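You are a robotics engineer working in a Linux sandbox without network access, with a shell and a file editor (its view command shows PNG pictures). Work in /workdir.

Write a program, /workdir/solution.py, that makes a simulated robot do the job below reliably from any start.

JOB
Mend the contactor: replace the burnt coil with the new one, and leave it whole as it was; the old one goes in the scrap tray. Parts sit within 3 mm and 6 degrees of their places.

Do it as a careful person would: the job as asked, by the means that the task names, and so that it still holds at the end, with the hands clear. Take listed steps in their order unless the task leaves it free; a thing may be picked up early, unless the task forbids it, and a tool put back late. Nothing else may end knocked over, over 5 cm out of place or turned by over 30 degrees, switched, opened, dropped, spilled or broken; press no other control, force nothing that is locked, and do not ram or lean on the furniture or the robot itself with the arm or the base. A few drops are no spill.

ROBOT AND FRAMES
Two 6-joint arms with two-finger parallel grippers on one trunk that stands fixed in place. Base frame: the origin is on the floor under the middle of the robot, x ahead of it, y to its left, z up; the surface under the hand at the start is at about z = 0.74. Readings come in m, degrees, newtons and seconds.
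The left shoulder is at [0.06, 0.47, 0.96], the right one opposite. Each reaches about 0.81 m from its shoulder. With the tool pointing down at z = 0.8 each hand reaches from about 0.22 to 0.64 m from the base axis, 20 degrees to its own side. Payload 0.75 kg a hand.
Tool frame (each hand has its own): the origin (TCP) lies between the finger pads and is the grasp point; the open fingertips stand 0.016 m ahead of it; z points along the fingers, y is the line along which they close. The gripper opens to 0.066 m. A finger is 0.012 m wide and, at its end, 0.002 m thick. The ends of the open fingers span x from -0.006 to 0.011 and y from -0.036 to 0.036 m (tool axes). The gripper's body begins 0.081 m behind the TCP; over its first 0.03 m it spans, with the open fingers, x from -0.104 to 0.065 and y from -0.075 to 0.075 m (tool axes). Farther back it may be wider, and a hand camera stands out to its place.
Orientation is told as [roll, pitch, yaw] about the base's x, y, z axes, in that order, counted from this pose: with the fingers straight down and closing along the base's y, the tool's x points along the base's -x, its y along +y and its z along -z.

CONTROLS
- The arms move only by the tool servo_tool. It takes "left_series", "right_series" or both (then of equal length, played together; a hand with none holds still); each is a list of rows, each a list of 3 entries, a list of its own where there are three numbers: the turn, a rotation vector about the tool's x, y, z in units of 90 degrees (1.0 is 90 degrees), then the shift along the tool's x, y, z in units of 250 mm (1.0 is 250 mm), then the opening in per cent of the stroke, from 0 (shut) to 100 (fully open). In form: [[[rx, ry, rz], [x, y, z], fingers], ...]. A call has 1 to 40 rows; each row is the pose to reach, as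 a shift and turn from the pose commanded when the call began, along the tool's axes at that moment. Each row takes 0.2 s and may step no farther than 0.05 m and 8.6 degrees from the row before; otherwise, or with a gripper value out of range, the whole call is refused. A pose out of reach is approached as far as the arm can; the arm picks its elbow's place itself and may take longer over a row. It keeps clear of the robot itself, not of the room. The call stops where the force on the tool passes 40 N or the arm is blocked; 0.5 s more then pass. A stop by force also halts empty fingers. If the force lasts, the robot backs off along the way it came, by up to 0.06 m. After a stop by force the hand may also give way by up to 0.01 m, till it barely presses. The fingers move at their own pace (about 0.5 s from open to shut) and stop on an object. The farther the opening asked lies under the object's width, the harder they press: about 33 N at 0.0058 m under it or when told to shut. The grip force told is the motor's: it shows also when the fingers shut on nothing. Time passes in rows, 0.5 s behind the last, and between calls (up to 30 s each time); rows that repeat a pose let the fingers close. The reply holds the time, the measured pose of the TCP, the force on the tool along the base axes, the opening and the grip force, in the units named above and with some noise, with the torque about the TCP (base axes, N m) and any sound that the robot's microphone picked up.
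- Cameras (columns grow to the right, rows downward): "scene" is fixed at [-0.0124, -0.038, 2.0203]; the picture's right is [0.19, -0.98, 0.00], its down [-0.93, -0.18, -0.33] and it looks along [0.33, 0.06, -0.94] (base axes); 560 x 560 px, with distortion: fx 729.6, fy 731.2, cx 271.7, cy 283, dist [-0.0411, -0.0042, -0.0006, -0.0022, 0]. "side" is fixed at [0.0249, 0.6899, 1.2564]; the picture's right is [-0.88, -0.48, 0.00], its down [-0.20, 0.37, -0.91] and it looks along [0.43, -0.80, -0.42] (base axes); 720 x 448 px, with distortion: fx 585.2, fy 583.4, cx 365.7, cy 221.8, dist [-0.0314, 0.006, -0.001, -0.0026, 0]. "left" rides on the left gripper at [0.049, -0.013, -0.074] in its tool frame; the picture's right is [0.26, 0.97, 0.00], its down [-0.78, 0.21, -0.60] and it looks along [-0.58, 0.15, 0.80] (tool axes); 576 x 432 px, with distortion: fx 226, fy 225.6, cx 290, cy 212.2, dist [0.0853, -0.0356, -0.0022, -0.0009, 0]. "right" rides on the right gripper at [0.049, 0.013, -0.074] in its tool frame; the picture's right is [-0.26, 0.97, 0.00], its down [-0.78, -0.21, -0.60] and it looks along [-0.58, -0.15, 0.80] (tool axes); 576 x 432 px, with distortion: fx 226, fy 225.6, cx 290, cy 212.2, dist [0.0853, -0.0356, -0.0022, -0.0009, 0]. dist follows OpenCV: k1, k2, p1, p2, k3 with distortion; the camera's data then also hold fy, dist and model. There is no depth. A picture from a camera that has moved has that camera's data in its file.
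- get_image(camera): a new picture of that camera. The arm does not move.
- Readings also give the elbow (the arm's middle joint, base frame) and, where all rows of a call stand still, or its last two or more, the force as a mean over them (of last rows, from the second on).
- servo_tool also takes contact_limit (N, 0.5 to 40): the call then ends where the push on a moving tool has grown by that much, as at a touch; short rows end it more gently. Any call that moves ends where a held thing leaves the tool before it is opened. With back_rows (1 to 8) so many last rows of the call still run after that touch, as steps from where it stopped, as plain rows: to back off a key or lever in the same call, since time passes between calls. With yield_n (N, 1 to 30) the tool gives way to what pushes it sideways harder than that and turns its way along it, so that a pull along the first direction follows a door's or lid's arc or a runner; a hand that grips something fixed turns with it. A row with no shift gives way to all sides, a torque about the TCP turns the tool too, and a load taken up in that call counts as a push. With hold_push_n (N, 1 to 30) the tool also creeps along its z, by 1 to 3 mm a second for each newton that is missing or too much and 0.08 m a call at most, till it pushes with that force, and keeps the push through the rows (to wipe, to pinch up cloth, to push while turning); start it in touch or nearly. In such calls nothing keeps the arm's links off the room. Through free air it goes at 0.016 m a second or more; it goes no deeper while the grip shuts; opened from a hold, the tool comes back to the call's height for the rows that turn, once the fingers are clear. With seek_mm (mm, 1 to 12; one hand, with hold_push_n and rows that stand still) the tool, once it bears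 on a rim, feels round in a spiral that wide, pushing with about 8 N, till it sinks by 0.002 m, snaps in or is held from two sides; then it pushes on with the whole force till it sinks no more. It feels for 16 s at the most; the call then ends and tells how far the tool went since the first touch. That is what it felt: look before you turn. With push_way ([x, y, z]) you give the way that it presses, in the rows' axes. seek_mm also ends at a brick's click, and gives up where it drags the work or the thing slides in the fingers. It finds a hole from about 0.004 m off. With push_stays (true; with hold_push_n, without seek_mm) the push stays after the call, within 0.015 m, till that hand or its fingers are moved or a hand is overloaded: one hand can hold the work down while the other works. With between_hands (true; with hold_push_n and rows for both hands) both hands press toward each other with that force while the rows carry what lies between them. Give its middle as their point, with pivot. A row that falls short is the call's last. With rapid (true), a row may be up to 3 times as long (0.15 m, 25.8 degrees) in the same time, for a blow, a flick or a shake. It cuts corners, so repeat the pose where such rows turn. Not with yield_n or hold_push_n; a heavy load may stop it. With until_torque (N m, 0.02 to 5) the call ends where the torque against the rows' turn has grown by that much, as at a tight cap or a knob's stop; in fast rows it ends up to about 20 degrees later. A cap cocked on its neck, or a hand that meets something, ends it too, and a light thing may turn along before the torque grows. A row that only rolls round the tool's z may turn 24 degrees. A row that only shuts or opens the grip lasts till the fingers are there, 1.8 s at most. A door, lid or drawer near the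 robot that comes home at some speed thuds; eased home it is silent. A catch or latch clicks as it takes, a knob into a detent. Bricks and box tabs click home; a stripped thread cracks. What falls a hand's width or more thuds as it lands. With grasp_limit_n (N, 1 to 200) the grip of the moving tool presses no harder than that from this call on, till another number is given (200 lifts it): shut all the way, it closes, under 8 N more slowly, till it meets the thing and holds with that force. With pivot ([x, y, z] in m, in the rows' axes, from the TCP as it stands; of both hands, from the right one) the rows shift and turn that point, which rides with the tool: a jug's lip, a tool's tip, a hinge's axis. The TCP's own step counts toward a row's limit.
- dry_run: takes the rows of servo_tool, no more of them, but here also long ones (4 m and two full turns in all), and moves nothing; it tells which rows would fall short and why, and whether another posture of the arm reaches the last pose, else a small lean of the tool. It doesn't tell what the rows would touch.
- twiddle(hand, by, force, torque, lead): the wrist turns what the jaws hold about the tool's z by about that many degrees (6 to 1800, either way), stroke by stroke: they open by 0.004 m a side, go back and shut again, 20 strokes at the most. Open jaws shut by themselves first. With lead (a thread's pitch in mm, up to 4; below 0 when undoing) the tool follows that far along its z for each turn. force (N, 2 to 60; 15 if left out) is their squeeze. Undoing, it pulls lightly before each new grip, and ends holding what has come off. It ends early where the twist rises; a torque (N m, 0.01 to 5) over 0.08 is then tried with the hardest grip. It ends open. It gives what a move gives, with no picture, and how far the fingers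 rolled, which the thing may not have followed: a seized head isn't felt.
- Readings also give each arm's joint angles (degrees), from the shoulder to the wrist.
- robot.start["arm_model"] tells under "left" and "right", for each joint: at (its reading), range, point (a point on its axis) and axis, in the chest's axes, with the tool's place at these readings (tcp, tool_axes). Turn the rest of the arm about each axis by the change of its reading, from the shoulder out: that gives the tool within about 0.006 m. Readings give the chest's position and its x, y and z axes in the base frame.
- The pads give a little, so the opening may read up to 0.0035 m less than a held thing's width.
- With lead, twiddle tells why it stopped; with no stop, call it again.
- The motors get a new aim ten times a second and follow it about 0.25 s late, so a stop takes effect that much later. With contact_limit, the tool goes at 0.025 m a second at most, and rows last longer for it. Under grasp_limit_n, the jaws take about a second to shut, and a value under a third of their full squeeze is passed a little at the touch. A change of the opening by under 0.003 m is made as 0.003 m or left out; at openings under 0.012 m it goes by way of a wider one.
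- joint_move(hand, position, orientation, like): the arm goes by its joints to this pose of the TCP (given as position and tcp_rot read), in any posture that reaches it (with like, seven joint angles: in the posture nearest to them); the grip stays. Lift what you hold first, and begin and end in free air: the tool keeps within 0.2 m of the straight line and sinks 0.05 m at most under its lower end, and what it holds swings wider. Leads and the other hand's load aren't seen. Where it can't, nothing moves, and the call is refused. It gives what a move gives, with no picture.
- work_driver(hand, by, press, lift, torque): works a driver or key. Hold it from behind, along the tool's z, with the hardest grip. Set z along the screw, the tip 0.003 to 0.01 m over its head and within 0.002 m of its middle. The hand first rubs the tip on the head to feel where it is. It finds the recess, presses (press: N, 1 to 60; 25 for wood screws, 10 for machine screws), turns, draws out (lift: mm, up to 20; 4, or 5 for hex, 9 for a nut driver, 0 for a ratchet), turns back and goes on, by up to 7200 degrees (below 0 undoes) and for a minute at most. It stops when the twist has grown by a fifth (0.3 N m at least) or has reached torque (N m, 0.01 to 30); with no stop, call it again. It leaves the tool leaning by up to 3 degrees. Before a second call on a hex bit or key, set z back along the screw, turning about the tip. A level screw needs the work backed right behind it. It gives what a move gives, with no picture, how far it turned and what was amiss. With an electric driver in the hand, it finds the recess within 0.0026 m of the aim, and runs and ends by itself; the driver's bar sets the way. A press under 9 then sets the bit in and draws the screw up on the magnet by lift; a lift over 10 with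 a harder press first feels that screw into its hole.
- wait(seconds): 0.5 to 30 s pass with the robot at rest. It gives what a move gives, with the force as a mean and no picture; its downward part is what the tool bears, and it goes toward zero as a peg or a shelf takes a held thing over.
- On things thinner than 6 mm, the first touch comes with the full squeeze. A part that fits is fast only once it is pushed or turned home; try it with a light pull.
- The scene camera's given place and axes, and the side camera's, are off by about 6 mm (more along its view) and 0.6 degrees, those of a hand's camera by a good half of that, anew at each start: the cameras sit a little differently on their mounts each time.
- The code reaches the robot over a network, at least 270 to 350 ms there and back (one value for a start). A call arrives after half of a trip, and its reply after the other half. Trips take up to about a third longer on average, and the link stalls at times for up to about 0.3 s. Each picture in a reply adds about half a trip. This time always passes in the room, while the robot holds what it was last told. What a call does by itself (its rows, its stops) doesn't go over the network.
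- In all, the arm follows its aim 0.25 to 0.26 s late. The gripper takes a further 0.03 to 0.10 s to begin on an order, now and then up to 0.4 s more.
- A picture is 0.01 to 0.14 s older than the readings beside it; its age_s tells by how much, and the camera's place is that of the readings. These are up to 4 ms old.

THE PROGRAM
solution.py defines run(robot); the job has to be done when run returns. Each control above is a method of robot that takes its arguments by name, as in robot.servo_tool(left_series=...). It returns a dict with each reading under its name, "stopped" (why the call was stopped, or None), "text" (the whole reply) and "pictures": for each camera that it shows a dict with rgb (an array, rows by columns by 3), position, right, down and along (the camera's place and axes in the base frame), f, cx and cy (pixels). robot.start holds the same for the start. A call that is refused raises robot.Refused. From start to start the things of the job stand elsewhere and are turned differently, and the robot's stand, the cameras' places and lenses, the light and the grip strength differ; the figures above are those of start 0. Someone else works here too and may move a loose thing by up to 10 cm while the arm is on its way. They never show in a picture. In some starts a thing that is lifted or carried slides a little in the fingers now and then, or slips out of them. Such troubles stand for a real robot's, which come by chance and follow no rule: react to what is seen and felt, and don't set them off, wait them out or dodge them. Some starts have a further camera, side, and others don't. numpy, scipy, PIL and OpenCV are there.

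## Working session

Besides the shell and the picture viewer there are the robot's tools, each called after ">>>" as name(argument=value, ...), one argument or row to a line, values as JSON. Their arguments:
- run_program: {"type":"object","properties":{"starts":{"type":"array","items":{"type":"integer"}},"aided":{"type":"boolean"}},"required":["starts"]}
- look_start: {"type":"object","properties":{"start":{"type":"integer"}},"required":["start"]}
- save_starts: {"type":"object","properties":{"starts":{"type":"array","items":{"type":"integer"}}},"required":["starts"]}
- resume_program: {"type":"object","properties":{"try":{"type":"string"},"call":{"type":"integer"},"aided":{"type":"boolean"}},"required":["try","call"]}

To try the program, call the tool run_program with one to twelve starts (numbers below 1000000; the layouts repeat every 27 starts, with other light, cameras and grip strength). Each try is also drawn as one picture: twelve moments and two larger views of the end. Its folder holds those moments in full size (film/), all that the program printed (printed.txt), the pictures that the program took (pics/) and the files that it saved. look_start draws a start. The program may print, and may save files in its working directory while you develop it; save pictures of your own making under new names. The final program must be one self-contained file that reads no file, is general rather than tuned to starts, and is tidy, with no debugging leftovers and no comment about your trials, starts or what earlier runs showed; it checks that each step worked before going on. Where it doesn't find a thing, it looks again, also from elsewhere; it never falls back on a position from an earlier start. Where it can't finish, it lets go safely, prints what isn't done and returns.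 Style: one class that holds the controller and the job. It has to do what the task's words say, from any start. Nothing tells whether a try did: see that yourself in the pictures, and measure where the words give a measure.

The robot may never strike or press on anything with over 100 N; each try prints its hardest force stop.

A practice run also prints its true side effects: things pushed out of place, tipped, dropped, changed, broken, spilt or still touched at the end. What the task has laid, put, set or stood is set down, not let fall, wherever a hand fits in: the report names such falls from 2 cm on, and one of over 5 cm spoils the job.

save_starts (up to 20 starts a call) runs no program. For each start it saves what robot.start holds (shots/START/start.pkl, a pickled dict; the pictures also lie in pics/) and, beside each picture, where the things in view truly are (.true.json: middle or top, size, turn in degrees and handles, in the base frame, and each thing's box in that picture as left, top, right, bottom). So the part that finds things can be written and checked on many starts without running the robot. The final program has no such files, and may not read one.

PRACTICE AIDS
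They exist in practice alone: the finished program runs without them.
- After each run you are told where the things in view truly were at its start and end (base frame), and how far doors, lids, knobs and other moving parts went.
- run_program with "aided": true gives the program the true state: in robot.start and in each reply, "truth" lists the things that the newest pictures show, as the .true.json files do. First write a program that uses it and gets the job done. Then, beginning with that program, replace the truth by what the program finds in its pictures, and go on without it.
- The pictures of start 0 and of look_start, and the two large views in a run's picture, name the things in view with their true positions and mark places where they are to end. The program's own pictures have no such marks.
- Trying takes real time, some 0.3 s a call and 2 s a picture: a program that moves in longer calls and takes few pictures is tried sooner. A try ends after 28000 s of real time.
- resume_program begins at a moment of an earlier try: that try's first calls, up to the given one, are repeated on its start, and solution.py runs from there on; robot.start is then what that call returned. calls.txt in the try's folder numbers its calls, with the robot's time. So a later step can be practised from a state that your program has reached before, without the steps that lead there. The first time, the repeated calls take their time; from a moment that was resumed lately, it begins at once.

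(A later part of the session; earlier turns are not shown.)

```bash
cd /workdir; sed -n 330,833p src/d_job.py
```

```text
        self.refix(arm, view, correction)
        self.things[name] = correction @ seen
        self.see_terminals(view, name)

    def see_grip(self, arm, view, margin=0.0):
        """Measure how the held part sits; a change has to fit better by the margin. False if unseen."""
        name, tool, others = arm.holds, self.tool(arm), self.others(arm.holds)
        at, pads = self.held(arm), tool @ shift(10 * MM * UP)
        same, near = spread(pads, [0.1] * 3, [0.1] * 3), spread(pads, (0.6, 0.8, 0.6), (1.5, 0.8, 1.5))
        slid = spread(pads, (0.8, 6, 0.8), (5, 0.8, 5))
        fits = [fit(view, [{name: at}], others, twists, tries)
                for twists, tries in ((same, 1), (near, 12), (slid, 40))]
        found = best_of(fits, (0, margin, margin + 0.08), FAIR_FIT)
        if found:
            arm.grip = inverse(tool) @ found.poses[name]
            return True
        swings = about(pads[:3, 3], np.outer(np.arange(15, 360, 15) * DEG, tool[:3, 1])) @ at
        found = fit(view, [{name: swing} for swing in swings], others, slid, 6)
        if found and found.score > GOOD_FIT:
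            arm.grip = inverse(tool) @ found.poses[name]
            raise RuntimeError(f"the {name} has swung round in the fingers")
        return False

    def see_seated(self, arm, name):
        """Measure where a part lies in or on the contactor, trusting its seat if it sank home."""
        doubt, trust, least = 1, 0.35 if name == "armature" else 0.22, GOOD_FIT
        if name in self.lost:
            doubt, trust, least = 3, 0.1, SURE_FIT
        view, at, seat = self.hand_view(arm), self.things[name], self.seat_of(name)
        self.see_base(arm, view, without=name)
        guesses = ((seat, spread(seat, (0.1, 0.1, 0.6), (0.7, 0.7, 0.3)), 6),
                   (at, doubt * spread(at, (4, 3, 1.5), (1.5, 1.5, 4)), 40 * doubt ** 2))
        found = best_of([fit(view, [{name: guess}], self.others(name), twists, tries)
                         for guess, twists, tries in guesses], (0, trust), least)
        if not found:
            self.lose(name, "can't be made out in the contactor")
        self.things[name] = found.poses[name]
        self.see_terminals(view, name)

    def see(self, arm, name):
        view = self.hand_view(arm)
        if not self.is_seated(name):
            self.see_loose(arm, view, name)
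            return
        self.see_base(arm, view)
        if name == "burnt coil":
            self.see_label(view)

    def search(self, view, name, doubt=np.zeros((0, 6)), faces=1):
        """Look all over a view for a thing on the mat or in the tray; its fits, the best first."""
        others, rests, fits = self.others(name), rests_of(name)[:faces, :24 // BODIES[name].symmetry], []
        colours = colour_map(view)
        places = sightings(view, colours, name, others, 3)
        if faces > 1 and "tray" in others:
            places.append(others["tray"][:3, 3] + TRAY_FLOOR * UP)
        for place in places:
            guesses = [{name: at} for at in shift(place) @ rests.reshape(-1, 4, 4)]
            if name == "base":
                for guess in guesses:
                    guess["cover"] = raised(guess[name], BODIES["cover"].seat)
            ray = place - view.camera[:3, 3]
            parallax = np.append(np.zeros(3), 0.5 * BODIES[name].half[2] * (ray / ray[2] - UP))
            twists = np.vstack([doubt, parallax, spread(shift(place), (0.1, 0.1, 5), (9, 9, 0.5))])
            found = fit(view, guesses, others, twists, 1)
            if found and wears_its_colours(view, colours, name, found.poses):
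                guess = guesses[found.index][name]
                slid = (middle_of(name, found.poses[name]) - middle_of(name, guess)) * (1 - UP)
                found.at = shift(slid) @ about(place, rotvec_of(found.correction) * UP) @ guess
                fits.append(found)
        return sorted(fits, key=lambda found: -found.evidence)

    def hover(self, place, height=0.0):
        """Bring the nearer hand to where its camera sees all round a place at that height."""
        arm = self.arms[int(place[1] < 0)]
        way = place[:2] - arm.shoulder[:2]
        lean = np.arctan2(max(norm(way) - 0.45, 0), 0.32)
        self.make_way(arm)
        self.travel(arm, shift([*place[:2], TABLE + height]) @ turn("z", np.arctan2(way[1], way[0]))
                    @ turn("y", np.pi - lean) @ shift((arm.lengths[2] - 0.32 / np.cos(lean)) * UP))
        return arm

    def look_on_table(self, place, name):
        """Look for a thing round a place. Gives a score, lower off the bare table, and the pose."""
        faces = 1 if name in ("base", "tray") else 5 if "coil" in name else 6  # a coil's flip shows later
        arm = self.hover(place)
        for found in self.search(self.hand_view(arm), name, self.doubt(arm), faces):
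            clutter = look_up(self.backdrop, middle_of(name, found.at)) - self.backdrop.min()
            if found.score - 10 * clutter > GOOD_FIT and found.size > LEAST_SIZE:
                return found.score - 10 * clutter, found.at
        return 0, None

    def look_aslant(self, place, name):
        """Look round a place for a part in, on or against other things. Gives a score and the pose."""
        arm, seat = self.hover(place, 50 * MM), self.seat_of(name)
        view = self.hand_view(arm)
        with suppress(RuntimeError):
            self.see_base(arm, view)
        colours, ground = colour_map(view), self.ground(0)
        dice = np.random.default_rng(int(self.reading["time"]))
        perches = [seat] + perches_of(name, seat, (20, 25, 25, 40), ground, dice)
        for spot in sightings(view, colours, name, self.others(name, "tray"), 3):
            if norm((spot - place)[:2]) < 0.12:
                perches += perches_of(name, shift(spot), (10, 10, 180, 55), ground, dice)
        twists = np.vstack([self.doubt(arm), spread(shift(place), (4, 4, 4), (4, 4, 3))])
        found = fit(view, [{name: at} for at in perches], self.others(name), twists, 1)
        if (found and found.score > SURE_FIT and found.size > LEAST_SIZE
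                and wears_its_colours(view, colours, name, found.poses)):
            self.things.update(found.poses)
            with suppress(RuntimeError):
                self.see_seated(arm, name)
                at = self.things.pop(name)
                flat = np.abs(at[2, :3]).max() > np.cos(8 * DEG) and not self.is_over_base(name, at)
                return found.score - 0.15 * flat, at  # on the table it is better measured as lying flat
        self.things.pop(name, None)
        return 0, None

    def find(self, name):
        """Look for a thing at hints, then all over, asking less of its best fit with each look."""
        last, best = self.lost.get(name), (0, None)
        hints = [middle_of(name, found.at) for found in self.search(self.scene_view(), name)]
        hints[1:1] = [] if last is None else [middle_of(name, last)]
        looks = [(self.look_on_table, place) for place in hints + SWEEP]
        if last is not None and name != "tray":
            looks.insert(len(hints), (self.look_aslant, middle_of(name, last)))
            looks.insert(0 if self.is_over_base(name, last, 30 * MM) else len(hints) + 1,
                         (self.look_aslant, middle_of(name, self.seat_of(name))))
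        for count, (look, place) in enumerate(looks):
            score, at = best = max(best, look(place, name), key=lambda seen: seen[0])
            if score > max(FINE_FIT - 0.04 * count, GOOD_FIT if name == "tray" else SURE_FIT):
                self.things[name] = nearest_like(name, at, at if last is None else last)
                return
        raise RuntimeError(f"the {name} was not found")

    def map_table(self, view):
        """Map the mat round the contactor, and allow for whatever may rise beyond the bare table."""
        colours, pixels = colour_map(view), project(view, MAP_POINTS)
        green = np.isin(colours, ("mat", "shade")) | silhouette(view, self.things, 4)
        green, beige = (sample(mask.astype(np.uint8), pixels) for mask in (green, colours == "beige"))
        regions = cv2.connectedComponents(cv2.morphologyEx(green, cv2.MORPH_CLOSE, np.ones((7, 7))))[1]
        base = self.things["base"][:3, 3]
        self.mat = regions == look_up(regions, base)
        bare = cv2.morphologyEx(beige, cv2.MORPH_OPEN, disc(8)) | self.mat
        bare = cv2.morphologyEx(bare, cv2.MORPH_CLOSE, disc(8)) > 0
        rise = hidden_heights(bare, view.camera[:3, 3], base[0])
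        rise[MAP_POINTS[..., 0] < TRUNK_REACH] = TRUNK_HEIGHT
        self.backdrop = (TABLE + rise).astype(np.float32)

    def survey(self):
        """Calibrate the hands' cameras, find the things and map the table."""
        for arm in self.arms:
            self.calibrate(arm, self.robot.start["pictures"][arm.side])
        view = self.scene_view()
        for name in ("base", "tray", "new coil"):
            fits = self.search(view, name)
            if fits and fits[0].score > GOOD_FIT:
                self.things[name] = fits[0].at
            else:
                self.find(name)
            if name == "base":
                self.things.update({part: self.seat_of(part) for part, _ in STEPS[:4]})
        self.map_table(view)
        return True

    # ------------------------------------------------------------ planning

    def seat_of(self, name):
        return raised(self.things["base"], BODIES[name].seat)

    def is_seated(self, name):
        distance, angle = misfit(name, self.things[name], self.seat_of(name))
        return name != "base" and distance < 3.2 * MM and angle < 4 * DEG

    def is_over_base(self, name, at, margin=0.0):
        offset = apply(inverse(self.things["base"]), middle_of(name, at)[None])[0]
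        return (np.abs(offset) < BODIES["base"].half + margin)[:2].all()

    def is_at(self, name, where):
        """Whether a part was last seen in its seat, aside or in the tray."""
        if where == "seat":
            return self.is_seated(name) and name not in self.lost and (name != "cover" or self.latched)
        if where == "aside":
            return not self.is_over_base(name, self.things[name])
        spot = apply(inverse(self.things["tray"]) @ self.things[name], hull_of(name))
        return np.abs(spot[:, :2]).max() < 53 * MM and spot[:, 2].min() < TRAY_FLOOR + 4 * MM

    def free_spots(self, name, rests):
        """Poses for a part on the free mat, with a cost for those that are cramped or far off."""
        taken = ~self.mat | (self.ground(6 * MM, name) > TABLE + MM)
        for missing in self.lost.keys() - self.things.keys():
            taken |= norm((MAP_POINTS - self.lost[missing][:3, 3])[..., :2]) < 0.09
        room = distance_from(taken)
        places = MAP_POINTS[::10, ::10][room[::10, ::10] > 30 * MM]
        spots = (shift(places)[:, None] @ rests.reshape(-1, 4, 4)).reshape(-1, 4, 4)
        gap = look_up(room, apply(spots, BODIES[name].points[::12])).min(1)
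        way = norm(spots[:, :2, 3] - self.things["base"][:2, 3])
        cost = (np.maximum(55 * MM - gap, 0) / (20 * MM)) ** 2 + 3 * way
        return spots[gap > 18 * MM], cost[gap > 18 * MM]

    def goals(self, name, where):
        """Poses in which a part may end up, with their costs."""
        if where == "aside":
            spots, costs = self.free_spots(name, pose(rotvec_of(self.things["base"])))
            far = np.min([norm(spots[:, :2, 3] - arm.shoulder[:2]) for arm in self.arms], 0) - 0.44
            central = 0.14 - np.abs(spots[:, 1, 3])  # the middle is kept free for handing parts over
            return spots, costs + 15 * np.maximum(far, 0) + 10 * np.maximum(central, 0)
        if where == "tray":
            poses = raised(self.things["tray"], TRAY_FLOOR) @ rests_of(name).reshape(-1, 4, 4)
            return poses, 4.0 * (poses[:, 2, 2] < 0.5)
        return self.seat_of(name)[None], np.zeros(1)

    def efforts(self, arm, name, places, grasps):
        """The cost of each grasp (columns) on the part at each place (rows); infinite if it fails."""
        if len(places) > 250:
            return np.vstack([self.efforts(arm, name, half, grasps) for half in np.array_split(places, 2)])
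        tools = places[:, None] @ grasps
        span = norm(tools[..., :3, 3] - arm.offset - arm.lengths[2] * tools[..., :3, 2] - arm.shoulder)
        lean = np.arccos(np.clip(-tools[..., 2, 2], -1, 1))
        able = (span < 0.57) & (span > 0.27) & (lean < 56 * DEG) & (np.abs(tools[..., 2, 1]) < 0.4)
        costs, tools, span, lean = np.full(able.shape, np.inf), tools[able], span[able], lean[able]
        if able.any():
            _, shoulder, _, _, wrist, roll = self.joints(arm, tools).T / DEG
            limited = (shoulder > -13) | (wrist > 116) | (wrist < 20) | (np.abs(roll) > 160)
            snug = (width_in(name, grasps) + SLACK)[np.nonzero(able)[1]]
            blocked, grazing, cramped, tight = (
                clearance(self.ground(margin * MM, name), tools, hand_points(*fingers)) < 0.5 * MM
                for margin, *fingers in ((0, snug, 0), (0, snug), (6, snug), (14, STROKE)))
            stretch = np.maximum(span - 0.51, 0) / 0.025
            strain = (lean / (25 * DEG)) ** 2 + stretch ** 3 + (roll / 180) ** 2
            costs[able] = np.where(limited | blocked, np.inf, strain + 30 * grazing + 3 * cramped + tight)
        return costs

    def refuge(self, arm):
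        """A pose on the mat for the held part, upright if may be, and not where it just went wrong."""
        self.mat &= norm((MAP_POINTS - self.held(arm)[:3, 3])[..., :2]) > 10 * MM
        for fall in (6 * MM, 15 * MM):  # the fingertips may meet the mat before the part does
            for rests in rests_of(arm.holds):
                spots, costs = self.free_spots(arm.holds, rests)
                costs += self.efforts(arm, arm.holds, raised(spots, fall), inverse(arm.grip)[None])[:, 0]
                if np.isfinite(costs).any():
                    return spots[costs.argmin()]
        raise RuntimeError(f"there is no room to set down the {arm.holds}")

    def plan(self, name, where):
        """The next move of a part toward its place: the arm, the grasp, the goal and its kind.

        Where no one grasp serves well at both ends, the part stops on the mat and is taken anew. A
        fallen part may have to stand on end before that, and even first be turned as it lies.
        """
        def efforts(places, grasps):
            return np.array([self.efforts(arm, name, places, grasps) for arm in self.arms])

        start, grasps, rests = self.things[name][None], grasps_of(name, where == "seat"), rests_of(name)
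        grasps = grasps[np.minimum((start @ grasps)[:, 2, 2], grasps[:, 2, 2]) < -0.5]
        takes = grasps @ CANTS[:, None]
        picks = np.array([efforts(start, some) + cost for some, cost in zip(takes, (0, 15, 15))])
        cants, picks = picks.argmin(0), picks.min(0)
        ends, end_costs = self.goals(name, where)
        drops = efforts(ends, grasps) + end_costs[:, None]
        if where == "seat":
            drops += 12 * (grasps[:, 2, 2] > -np.cos(32 * DEG))
        costs = picks + drops
        for stands, bearable in ((rests[0], 7), (rests[1:3], np.inf), (rests[3:], np.inf)):
            if costs.min(initial=np.inf) < bearable:
                break
            spots, spot_costs = self.free_spots(name, stands)
            keep = np.argsort(spot_costs + 20 * np.abs(spots[:, 1, 3]))[:1500]
            stops = efforts(spots[keep], grasps)
            onward = (stops + drops.min(1, initial=np.inf)[:, None]).min((0, 2)) + spot_costs[keep] + 3
            drops = stops + onward[:, None]
            if (picks + drops).min(initial=np.inf) < costs.min(initial=np.inf):
                costs, ends, where = picks + drops, spots[keep], "aside"
        if not np.isfinite(costs).any():
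            self.lose(name, "can't be taken as it lies")
        side, end, grasp = np.unravel_index(costs.argmin(), costs.shape)
        return self.arms[side], takes[cants[side, 0, grasp], grasp], ends[end], where

    # ------------------------------------------------------------ handling

    def approach(self, arm, name, grasp):
        """Bring the open fingers just over a part, looking at it on the way."""
        planned = self.things[name]
        self.travel(arm, raised(planned @ grasp @ shift(-30 * MM * UP), 30 * MM))
        for look in range(4):
            self.see(arm, name)
            distance, angle = misfit(name, self.things[name], planned)
            if distance > 20 * MM or angle > 12 * DEG:
                raise RuntimeError(f"the {name} does not lie as was thought")
            at = self.things[name]
            goal, way = at @ grasp, way_out(at, grasp)
            gap = (self.tool(arm) - goal)[:3, 3]
            if look and norm(gap - gap[2] * way) < 4 * MM:
                break
            depth = apply(at, hull_of(name))[:, 2].max() - apply(goal, hand_points(STROKE))[:, 2].min()
            self.settle(arm, raised(goal, depth + 7 * MM, way), 3)

    def feel_for_mat(self, arm, name, goal):
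        """Fix the tool's height by touch, beside a part too slim to show how far away it is."""
        if self.descend(arm, raised(goal, -25 * MM), 5 * MM):
            self.relax(arm)
            height = clearance(self.ground(0, name), self.tool(arm), hand_points(self.width(arm)))
            arm.offset = arm.offset - min(height, 8 * MM) * UP
        self.glide(arm, raised(goal, 4 * MM))

    def pick(self, arm, name, grasp):
        """Take hold of a part, and check by the fingers' width that it is held."""
        self.approach(arm, name, grasp)
        goal, way = self.things[name] @ grasp, way_out(self.things[name], grasp)
        if clearance(self.ground(14 * MM, name), goal, hand_points(STROKE)) < 0:
            self.set_fingers(arm, width_in(name, grasp) + SLACK)
        if name == "armature" and name in self.lost and not self.is_over_base(name, self.things[name]):
            self.feel_for_mat(arm, name, goal)
        if self.descend(arm, raised(goal, 1.5 * MM, way), 6 * MM, way) or self.settle(arm, goal, 1.5, 4):
            height = (self.tool(arm) - goal)[2, 3]
            if height > 6 * MM:
                self.lose(name, "does not let the fingers down beside it")
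            self.relax(arm)
            self.glide(arm, raised(goal, height + 2 * MM, way))
        self.set_fingers(arm, 0)
        if abs(self.width(arm) - width_in(name, grasp) + 0.7 * MM) > 2.5 * MM:
            self.lose(name, "is not between the fingers")
        arm.holds, arm.grip = name, squared(name, inverse(self.tool(arm)) @ self.things.pop(name))
        self.lost.pop(name, None)
        self.latched &= name != "cover"

    def release(self, arm):
        """Let go of a part that rests on something, and rise to where the camera sees it."""
        self.relax(arm)
        self.things[arm.holds], arm.holds = self.held(arm), None
        self.set_fingers(arm, self.width(arm) + SLACK)
        self.glide(arm, raised(self.tool(arm), 38 * MM))
        self.set_fingers(arm, STROKE)

    def set_down(self, arm, goal, in_tray=False):
        """Lower the held part until the mat or the tray bears it, let go and look at it."""
        name = arm.holds
        self.travel(arm, goal @ inverse(arm.grip))
        view = self.hand_view(arm)
        self.see_grip(arm, view)
        if in_tray:
            before = self.things["tray"]
            self.see_loose(arm, view, "tray")
            goal = self.things["tray"] @ inverse(before) @ goal
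        tool = goal @ inverse(arm.grip)
        self.settle(arm, raised(tool, 8 * MM), 4)
        if not self.descend(arm, raised(tool, -24 * MM), 4 * MM):
            raise RuntimeError(f"nothing bears the {name}")
        self.release(arm)
        arm.offset = arm.offset + (middle_of(name, goal) - middle_of(name, self.things[name])) * UP
        self.things[name] = goal
        self.see_loose(arm, self.hand_view(arm), name)

    def abandon(self, arm):
        """Lay the held part on whatever is beneath it."""
        name, tool = arm.holds, self.tool(arm)
        self.descend(arm, raised(tool, TABLE - 20 * MM - tool[2, 3]), 6 * MM)
        self.release(arm)
        self.lose(name, "had to be let go")

    def line_up(self, arm, seat):
        """Look and correct until the shoulder alone lowers the held part into its guides."""
        name, shape = arm.holds, BODIES[arm.holds]
        foot, rim = hull_of(name)[::2], raised(seat, shape.rim - shape.seat)
        for look in range(5):
            view = self.hand_view(arm)
            if not self.see_grip(arm, view, 0.1 if name == "armature" else 0):
                raise RuntimeError(f"the {name} can't be made out in the hand")
            self.see_base(arm, view)
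            gap = (self.held(arm) - rim)[2, 3]
            miss = apply(inverse(rim) @ self.swung(arm, self.tool(arm), -gap) @ arm.grip, foot) - foot
            aligned = np.abs(miss[:, :2]).max() < (0.6 + 0.25 * look) * MM and np.ptp(miss[:, 2]) < 3 * MM
            if aligned and gap < 9 * MM:
                break
            over = self.swung(arm, rim @ inverse(arm.grip), gap if 3 * MM < gap < 7 * MM else 5 * MM)
            self.settle(arm, over, 1.2 if gap < 10 * MM else 2, tries=4)
        entered = self.swung(arm, self.tool(arm), (rim - self.held(arm))[2, 3] - 4 * MM)
        self.follow(arm, [self.joints(arm, entered)], free=False)

    def sink(self, arm, seat):
        """Lower the held part, circling under light pressure where it lands on a rim; True if home."""
        shape, tool = BODIES[arm.holds], seat @ inverse(arm.grip)
        circle = turn("z", np.arange(12) * np.pi / 6)[:, :3, 0]
        height = (self.tool(arm) - tool)[2, 3]
        landed = height > shape.rim - shape.seat - 2.5 * MM
        for radius, leeway in np.array([(1.5, 3), (1.8, 4), (2.4, 4), (2.7, 4)]) * MM:
            if landed:
                self.relax(arm)
                ring = shift(radius * circle) @ raised(tool, height - 4.5 * MM)
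                self.follow(arm, self.joints(arm, ring), free=False)
            self.descend(arm, raised(tool, -8 * MM), 4.5 * MM)
            height = (self.tool(arm) - tool)[2, 3]
            landed = height > leeway
            if not landed:
                return True
        return False

    def insert(self, arm, seat):
        """Put the held part into its seat, let go and look at it."""
        name, shape = arm.holds, BODIES[arm.holds]
        self.glide(arm, raised(self.tool(arm), 20 * MM))
        self.see_grip(arm, self.hand_view(arm))
        self.travel(arm, seat @ inverse(arm.grip))
        for _ in range(3):
            self.line_up(arm, seat)
            if self.sink(arm, seat):
                self.release(arm)
                self.see_seated(arm, name)
                return
            self.relax(arm)
            self.glide(arm, raised(seat @ inverse(arm.grip), shape.rim - shape.seat + 12 * MM), 6 * MM)
        raise RuntimeError(f"the {name} does not go in")

    def press_home(self, arm):
        """Push on the middle of the cover with shut fingers until it is heard to snap in."""
        over = self.tool(arm)
        top = apply(self.things["cover"], 2 * BODIES["cover"].middle[None])
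        touching = shift((top - apply(over, FINGERTIP[None]))[0]) @ over
        self.set_fingers(arm, 0)
        self.settle(arm, raised(touching, 7 * MM), 4)
        for depth in np.arange(3, 46, 3) * MM:
            if not self.latched and self.push(arm) < 31:
                strayed = (self.tool(arm) - touching)[:3, 3] * (1 - UP)
                self.glide(arm, shift(-depth * UP - strayed) @ touching, 4 * MM, free=False)
        self.relax(arm)
        self.glide(arm, over)
        self.set_fingers(arm, STROKE)
        if not self.latched:
            raise RuntimeError("the cover does not snap in")

    # ------------------------------------------------------------ the whole

    def advance(self, name, where):
        """Make the next move that takes a part toward its place; True once it is seen to be there."""
        for thing in (name, "tray") if where == "tray" else (name,):
            if thing not in self.things:
                self.find(thing)
        if self.is_at(name, where):
            return True
        arm, grasp, goal, where = self.plan(name, where)
        self.make_way(arm)
        self.pick(arm, name, grasp)
        if where == "seat":
            self.insert(arm, goal)
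            if name == "cover" and self.is_seated(name):
                self.press_home(arm)
        else:
            self.set_down(arm, goal, in_tray=where == "tray")
        return False

    def recover(self):
        """Get the hands empty and clear after a step that went wrong."""
        for arm in self.arms:
            if arm.parked:
                continue
            self.relax(arm)
            if not arm.holds:
                self.set_fingers(arm, self.width(arm) + SLACK)
            if self.tool(arm)[2, 3] < TABLE + 0.12:
                self.glide(arm, raised(self.tool(arm), 30 * MM))
            self.reckon_aim(arm)
            if arm.holds and self.mishaps > 4:
                self.abandon(arm)
            elif arm.holds:
                with suppress(RuntimeError):
                    self.see_grip(arm, self.hand_view(arm))
                self.set_down(arm, self.refuge(arm))
            self.set_fingers(arm, STROKE)
        self.mishaps = 0

    def withdraw(self):
        for arm in self.arms:
            self.park(arm)
        return True

    def persist(self, step, *arguments):
        """Repeat a step until it reports success, clearing up after each mishap; False if in vain."""
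        deadline = self.reading["time"] + PATIENCE
        for _ in range(12):
            try:
                if self.mishaps:
                    self.recover()
                if self.reading["time"] > deadline:
                    break
                if step(*arguments):
                    return True
            except Exception as trouble:  # whatever it is, the hands must end empty and clear
                print(f"Trouble: {trouble}.")
                self.mishaps += 1
        return False

    def mend(self):
        """Take the steps in turn; a part that is out of the contactor does not hold up the rest."""
        undone = list(STEPS)
        for name, where in STEPS if self.persist(self.survey) else ():
            if self.persist(self.advance, name, where):
                undone.remove((name, where))
            elif where == "seat" or self.is_over_base(name, {**self.lost, **self.others()}[name]):
                break
        self.persist(self.withdraw)
        if undone:
            print("Not done:", ", ".join(f"{name} to {where}" for name, where in undone))


def run(robot):
    Mender(robot).mend()
```

```bash
cd /workdir; cat dev/hook.py; cat dev/build.sh; cat dev/rec.py; cat dev/pol.py; cat dev/s1.py; cat dev/full.py; cat dev/pf.py
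```

```text
# ================================================================= development hooks
import pickle, time, traceback, sys
np.set_printoptions(suppress=True, precision=2, linewidth=200)
VERBOSE = 1
_fit = fit
_state = dict(n=0, robot=None)
def _t(): return _state['m'].reading['time']
def fit(view, guesses, fixed, twists, tries):
    f = _fit(view, guesses, fixed, twists, tries)
    _state['fits'].append(dict(pic=_state['n'] - 1, camera=view.camera.copy(), guesses=guesses, fixed=fixed, twists=twists, tries=tries, free=np.packbits(view.free), found=f and dict(poses=f.poses, score=f.score)))
    if f:
        n = list(f.poses)[0]; g = guesses[f.index][n]
        print(f'   fit p{_state["n"]-1} {list(f.poses)} s={f.score:.2f} n={f.size:.0f} u={f.surprise:.1f} d={(middle_of(n, f.poses[n]) - middle_of(n, g)) * 1000} r={rotvec_of(f.correction) / DEG}')
    else: print('   fit none', list(guesses[0]))
    return f
class Proxy:
    def __init__(s, robot): s.r = robot; s.start = robot.start; s.Refused = robot.Refused; s.log = []
    def __getattr__(s, name):
        def call(**kw):
            o = getattr(s.r, name)(**kw)
            if name == 'get_image':
                _state['n'] += 1
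                q = dict(o); q['pictures'] = {k: dict(p, rgb=None) for k, p in o['pictures'].items()}
                s.log.append((name, kw, q))
                if 'truth' in o: s.truth = o['truth']
            else: s.log.append((name, kw, o))
            return o
        return call
import zlib, base64
def snap(m, what, *a):
    _state['states'][len(m.robot.log)] = (what, a and a[0], zlib.compress(pickle.dumps(dict(arms=[vars(x) for x in m.arms], args=a, rest={k: v for k, v in vars(m).items() if k not in ('robot', 'arms', 'reading')}))))
class Dev(Mender):
    def advance(s, *a): snap(s, 'advance', *a); return Mender.advance(s, *a)
    def insert(s, arm, *a): snap(s, 'insert', arm.holds, arm.side, *a); return Mender.insert(s, arm, *a)
    def recover(s, *a): snap(s, 'recover'); return Mender.recover(s, *a)
    def follow(s, arm, path, free=True):
        q0 = arm.angles; f0 = arm.trim.copy(); l0 = arm.aim - q0; by = sys._getframe(1).f_code.co_name
        try: Mender.follow(s, arm, path, free)
        finally:
            q1 = arm.angles; qg = path[-1]; e = (s.tool(arm) - s.tool(arm, qg))[:3, 3] * 1000
            _state['moves'].append(dict(side=arm.side, q0=q0, q1=q1, qg=qg, f0=f0, l0=l0, l1=arm.aim - q1, free=free, n=len(path), e=e, F=s.reading[arm.side + '_wrist_force'], by=by, t=_t()))
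            if VERBOSE > 1: print(f'     mv t={_t():.0f} {by} n={len(path)} z={(s.tool(arm)[2,3]-TABLE)*1000:.1f} e={e} want={(qg-q0)/DEG} miss={(q1-qg)/DEG} F={s.reading[arm.side+"_wrist_force"]}')
    def command(s, arm, aims):
        try: Mender.command(s, arm, aims)
        finally:
            if s.reading.get('heard') or s.reading['stopped']: print(f'  t={_t():.0f} call {len(s.robot.log)} HEARD {s.reading.get("heard")} STOP {s.reading["stopped"]} F={s.reading[arm.side+"_wrist_force"]} w={s.width(arm)*1000:.1f}')
    def see_grip(s, arm, view, *a):
        g = arm.grip; ok = Mender.see_grip(s, arm, view, *a); d = (arm.grip - g)[:3, 3] * 1000; r = rotvec_of(arm.grip @ inverse(g)) / DEG
        if norm(d) > 1.5 or norm(r) > 1.5: print(f'  t={_t():.0f} p{_state["n"]-1} grip moved {d} {r}')
        if not ok: print('  UNSEEN grip')
        return ok
    def persist(s, step, *a):
        def traced(*b):
            try: return step(*b)
            except (RuntimeError, s.robot.Refused): raise
            except Exception: print('CRASH', traceback.format_exc()); raise
        return Mender.persist(s, traced, *a)
    def calibrate(s, arm, picture):
        Mender.calibrate(s, arm, picture)
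        if VERBOSE > 1: print('   mount', arm.side, round(arm.mount_score, 2), arm.mount[:3, 3] * 1000)
    def plan(s, name, where):
        r = Mender.plan(s, name, where)
        arm, g, goal, via = r; a, b = s.things[name] @ g, goal @ g
        d = lambda t: f'{t[:3,3]*1000} lean {np.arcsin(t[2,0])/-DEG:.0f} span {norm(t[:3,3]-arm.lengths[2]*t[:3,2]-arm.shoulder):.3f} roll {s.joints(arm,t)[5]/DEG:.0f}'
        print(f't={_t():.0f} call {len(s.robot.log)} p{_state["n"]} PLAN {name}->{where} {arm.side} via={via} up={s.things[name][2,:3].round(1)}>{goal[2,:3].round()} from {d(a)} to {d(b)}')
        return r
    def search(s, view, name, *a):
        r = Mender.search(s, view, name, *a)
        print(f'  t={_t():.0f} p{_state["n"]-1} SEARCH {name}', *[f'{f.score:.2f}/{f.size:.0f} {middle_of(name, f.at)[:2]*1000} up={f.at[2,:3].round()};' for f in r]); return r
    def look_aslant(s, place, name):
        r = Mender.look_aslant(s, place, name); print(f'  t={_t():.0f} p{_state["n"]-1} PERCH {name} {place*1000} {r[0]:.2f}'); return r
    def set_fingers(s, arm, o):
        Mender.set_fingers(s, arm, o)
        if o == 0: print(f'  t={_t():.0f} grip {s.width(arm)*1000:.1f} F={s.reading[arm.side+"_wrist_force"]} skew={rotvec_of(arm.skew)/DEG} off={arm.offset*1000}')
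    def line_up(s, arm, seat, *a):
        Mender.line_up(s, arm, seat, *a); m = inverse(seat) @ s.tool(arm) @ arm.grip
        print(f'  t={_t():.0f} p{_state["n"]-1} entered {m[:3,3]*1000} {rotvec_of(m)/DEG}')
    def descend(s, arm, goal, *a):
        r = Mender.descend(s, arm, goal, *a)
        print(f'  t={_t():.0f} descend touch={r} e={(s.tool(arm)-goal)[:3,3]*1000} F={s.reading[arm.side+"_wrist_force"]}')
        return r
    def sink(s, arm, seat):
        r = Mender.sink(s, arm, seat); m = inverse(seat) @ s.tool(arm) @ arm.grip
        print(f'  t={_t():.0f} sunk {r} {m[:3,3]*1000} {rotvec_of(m)/DEG}'); return r
    def see_seated(s, arm, name, *a, **k):
        Mender.see_seated(s, arm, name, *a, **k); m = inverse(s.seat_of(name)) @ s.things[name]
        print(f'  t={_t():.0f} SEATED? {name} {m[:3,3]*1000} {rotvec_of(m)/DEG}')
def run(robot):
    p = Proxy(robot); _state.update(n=0, fits=[], moves=[], states={}); m = _state['m'] = _state.get('cls', Dev)(p)
    import io, contextlib; buf = io.StringIO()
    with contextlib.redirect_stdout(buf):
        try: m.mend()
        except Exception: print('CRASH', traceback.format_exc())
        print('END t', _t(), 'calls', len(p.log), 'pics', _state['n'], 'cpu', round(time.process_time()))
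    if type(robot).__name__ != 'Offline': open('log.txt', 'w').write(buf.getvalue())
    print('\n'.join([l[:90] for l in buf.getvalue().split('\n') if l.startswith(('Trouble', 'Not done', 'END', 'CRASH')) or 'snap' in l][-7:]))
    if type(robot).__name__ != 'Offline': pickle.dump(dict(start=robot.start, log=p.log, fits=_state['fits'], moves=_state['moves'], states=_state['states']), open('record.pkl', 'wb'))

def resumed(robot, blob):
    p = Proxy(robot); _state.update(n=0, fits=[], moves=[], states={}); d = pickle.loads(zlib.decompress(base64.b64decode(blob)))
    m = _state['m'] = Dev.__new__(Dev); vars(m).update(d['rest']); m.robot, m.reading = p, robot.start
    m.arms = [SimpleNamespace(**x) for x in d['arms']]
    return m, d['args']
def finish(m):
    print('END t', _t(), 'calls', len(m.robot.log), 'pics', _state['n'], 'cpu', round(time.process_time()))
    pickle.dump(dict(start=m.robot.start, log=m.robot.log, fits=_state['fits'], moves=_state['moves'], states=_state['states']), open('record.pkl', 'wb'))
#!/bin/bash
cd /workdir; cat src/a_geometry.py src/b_vision.py src/c_hand.py src/d_job.py > core.py
if [ "$1" = final ]; then cp core.py solution.py; else cat core.py dev/hook.py | sed "s/^VERBOSE = 1/VERBOSE = ${1:-1}/" > solution.py; fi
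python3 -m py_compile solution.py && wc -l core.py
import sys,pickle,glob,time,json
exec(open('/workdir/core.py').read())
sys.path.insert(0,'/workdir/dev')
from mont import mont
np.set_printoptions(suppress=True,precision=2,linewidth=170)
class Rec:
    def __init__(s,run):
        s.dir=glob.glob(f'/workdir/runs/{run}')[0]; d=pickle.load(open(s.dir+'/record.pkl','rb')); s.__dict__.update(d)
        s.calls=[i for i,c in enumerate(s.log) if c[0]=='get_image']
    def picture(s,n):
        i=s.calls[n]; cam,p=list(s.log[i][2]['pictures'].items())[0]
        if p.get('rgb') is not None: return dict(p,rgb=cv2.imdecode(p['rgb'],1))
        fs=sorted(f for f in glob.glob(s.dir+'/pics/*.png') if not f.split('/')[-1].startswith('000_'))
        fs.sort(key=lambda f:int(f.split('/')[-1].split('_')[0]))
        return dict(p,rgb=cv2.imread(fs[n])[...,::-1].copy())
    def view(s,f):
        v=view_of(s.picture(f['pic']),f['camera'].copy()); v.free=np.unpackbits(f['free'])[:v.free.size].reshape(v.free.shape); return v
    def fits_of(s,n): return [f for f in s.fits if f['pic']==n]
def drawfit(view,moving,fixed,im=None,s=2,col=(0,255,255)):
    if im is None:
        im=cv2.resize((np.clip((view.tone**2-8)/255,0,1)**.7*255).astype(np.uint8)[...,::-1],None,fx=s,fy=s,interpolation=cv2.INTER_CUBIC)
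    e=outline(view,moving,fixed)
    off=np.arange(-1,1.1,.25)
    r=response(view.sharp,e,e.pixels[:,None]+off[:,None]*e.normals[:,None]).max(1) if len(e.pixels) else []
    for u,c,k in zip(e.pixels,e.crease,r): cv2.circle(im,tuple(np.round(((u+.5)*s-.5)*16).astype(int).tolist()),14,(255,0,255) if k<.2 else (255,255,0) if c else col,-1,cv2.LINE_AA,4)
    return im,e
def crop(view,moving,fixed,size=540,pad=14):
    e=outline(view,moving,fixed); lo,hi=e.pixels.min(0)-pad,e.pixels.max(0)+pad; c=(lo+hi)/2; h=(hi-lo).max()/2
    s=max(2,int(size/2/h)+1); im,_=drawfit(view,moving,fixed,s=s)
    return cv2.resize(cv2.getRectSubPix(im,(int(2*h*s),)*2,tuple(((c+.5)*s).tolist())),(size,size),interpolation=cv2.INTER_AREA)
exec(open('/workdir/dev/rec.py').read())
def polish(view,name,at,others,dice,n=300,rot=10):
    for r in (rot,rot/2):
        mid=middle_of(name,at)
        G=about(mid,dice.normal(size=(n,3))*r*DEG)@at; G[0]=at
        G=shift(dice.normal(size=(n,3))*r*.3*MM*(np.arange(n)>0)[:,None])@G
        g=fit(view,[{name:p} for p in G],others,spread(shift(mid),(4,4,4),(4,4,4)),1); at=g.poses[name]
        print(f' -> {g.score:.2f}/{g.size:.0f} ev {g.evidence:.0f}',middle_of(name,at)*1000,at[2,:3],end='')
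    return g
ims=[]
for run,pics in eval(sys.argv[1]):
    R=Rec(run)
    for p in pics:
        f=[f for f in R.fits_of(p) if len(f['guesses'])>300][0]; v=R.view(f); name=list(f['found']['poses'])[0]; t0=time.time()
        print(run,p,round(f['found']['score'],2),end='')
        g=polish(v,name,f['found']['poses'][name],f['fixed'],np.random.default_rng(p)); print(f' {time.time()-t0:.0f}s',flush=True)
        ims.append(crop(v,g.poses,f['fixed'],360,pad=20))
mont(ims,5,sys.argv[2])
exec(open('/workdir/dev/rec.py').read())
import zlib
def state(R,k):
    d=pickle.loads(zlib.decompress(R.states[k][2])); m=Mender.__new__(Mender);vars(m).update(d['rest']);m.arms=[SimpleNamespace(**x) for x in d['arms']]; return m
if __name__=='__main__':
  R=Rec('028_start79'); print({k:v[:2] for k,v in R.states.items()})
  m=state(R,22) if 22 in R.states else state(R,sorted(R.states)[2]); name='cover'; ims=[]
  print(list(m.things), m.lost)
  for pic in (3,6):
    f=R.fits_of(pic)[0]; v=R.view(f); t0=time.time(); seat=m.seat_of(name)
    P=perches_of(name,seat,m.ground(0),np.random.default_rng(0)); t1=time.time()
    tw=np.vstack([f['twists'][:6],spread(raised(seat,0.01),(4,4,4),(4,4,3))])
    g=fit(v,[{name:p} for p in P],m.others(name),tw,1); t2=time.time()
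    d=inverse(seat)@g.poses[name]; print(g.score,g.size,g.index,d[:3,3]*1000,rotvec_of(d)/DEG,t1-t0,t2-t1)
    ims.append(crop(v,g.poses,m.others(name)))
  mont(ims,2,'/workdir/pics/m.png')
# usage: full.py run:pic ...
exec(open('/workdir/dev/rec.py').read())
ims=[];C={}
for a in sys.argv[1:]:
    r,n=a.split(':');R=C.setdefault(r,Rec(r));im=R.picture(int(n))['rgb'][...,::-1].copy();im=cv2.resize(im,(576,432));cv2.putText(im,a,(5,20),0,.6,(0,0,255),2);ims.append(im)
mont(ims,3,'/workdir/pics/m.png')
exec(open('/workdir/dev/rec.py').read())
R=Rec(sys.argv[1]); ims=[]
for p in sys.argv[2:]:
    p,k=(p.split(':')+['-1'])[:2]
    f=R.fits_of(int(p))[int(k)]; v=R.view(f); ims.append(crop(v,f['found']['poses'],f['fixed'],450,pad=25)); n=list(f['found']['poses'])[0]
    print(p,round(f['found']['score'],2),middle_of(n,f['found']['poses'][n])*1000,f['found']['poses'][n][2,:3],len(f['guesses']))
mont(ims,4,'/workdir/pics/m.png')
```

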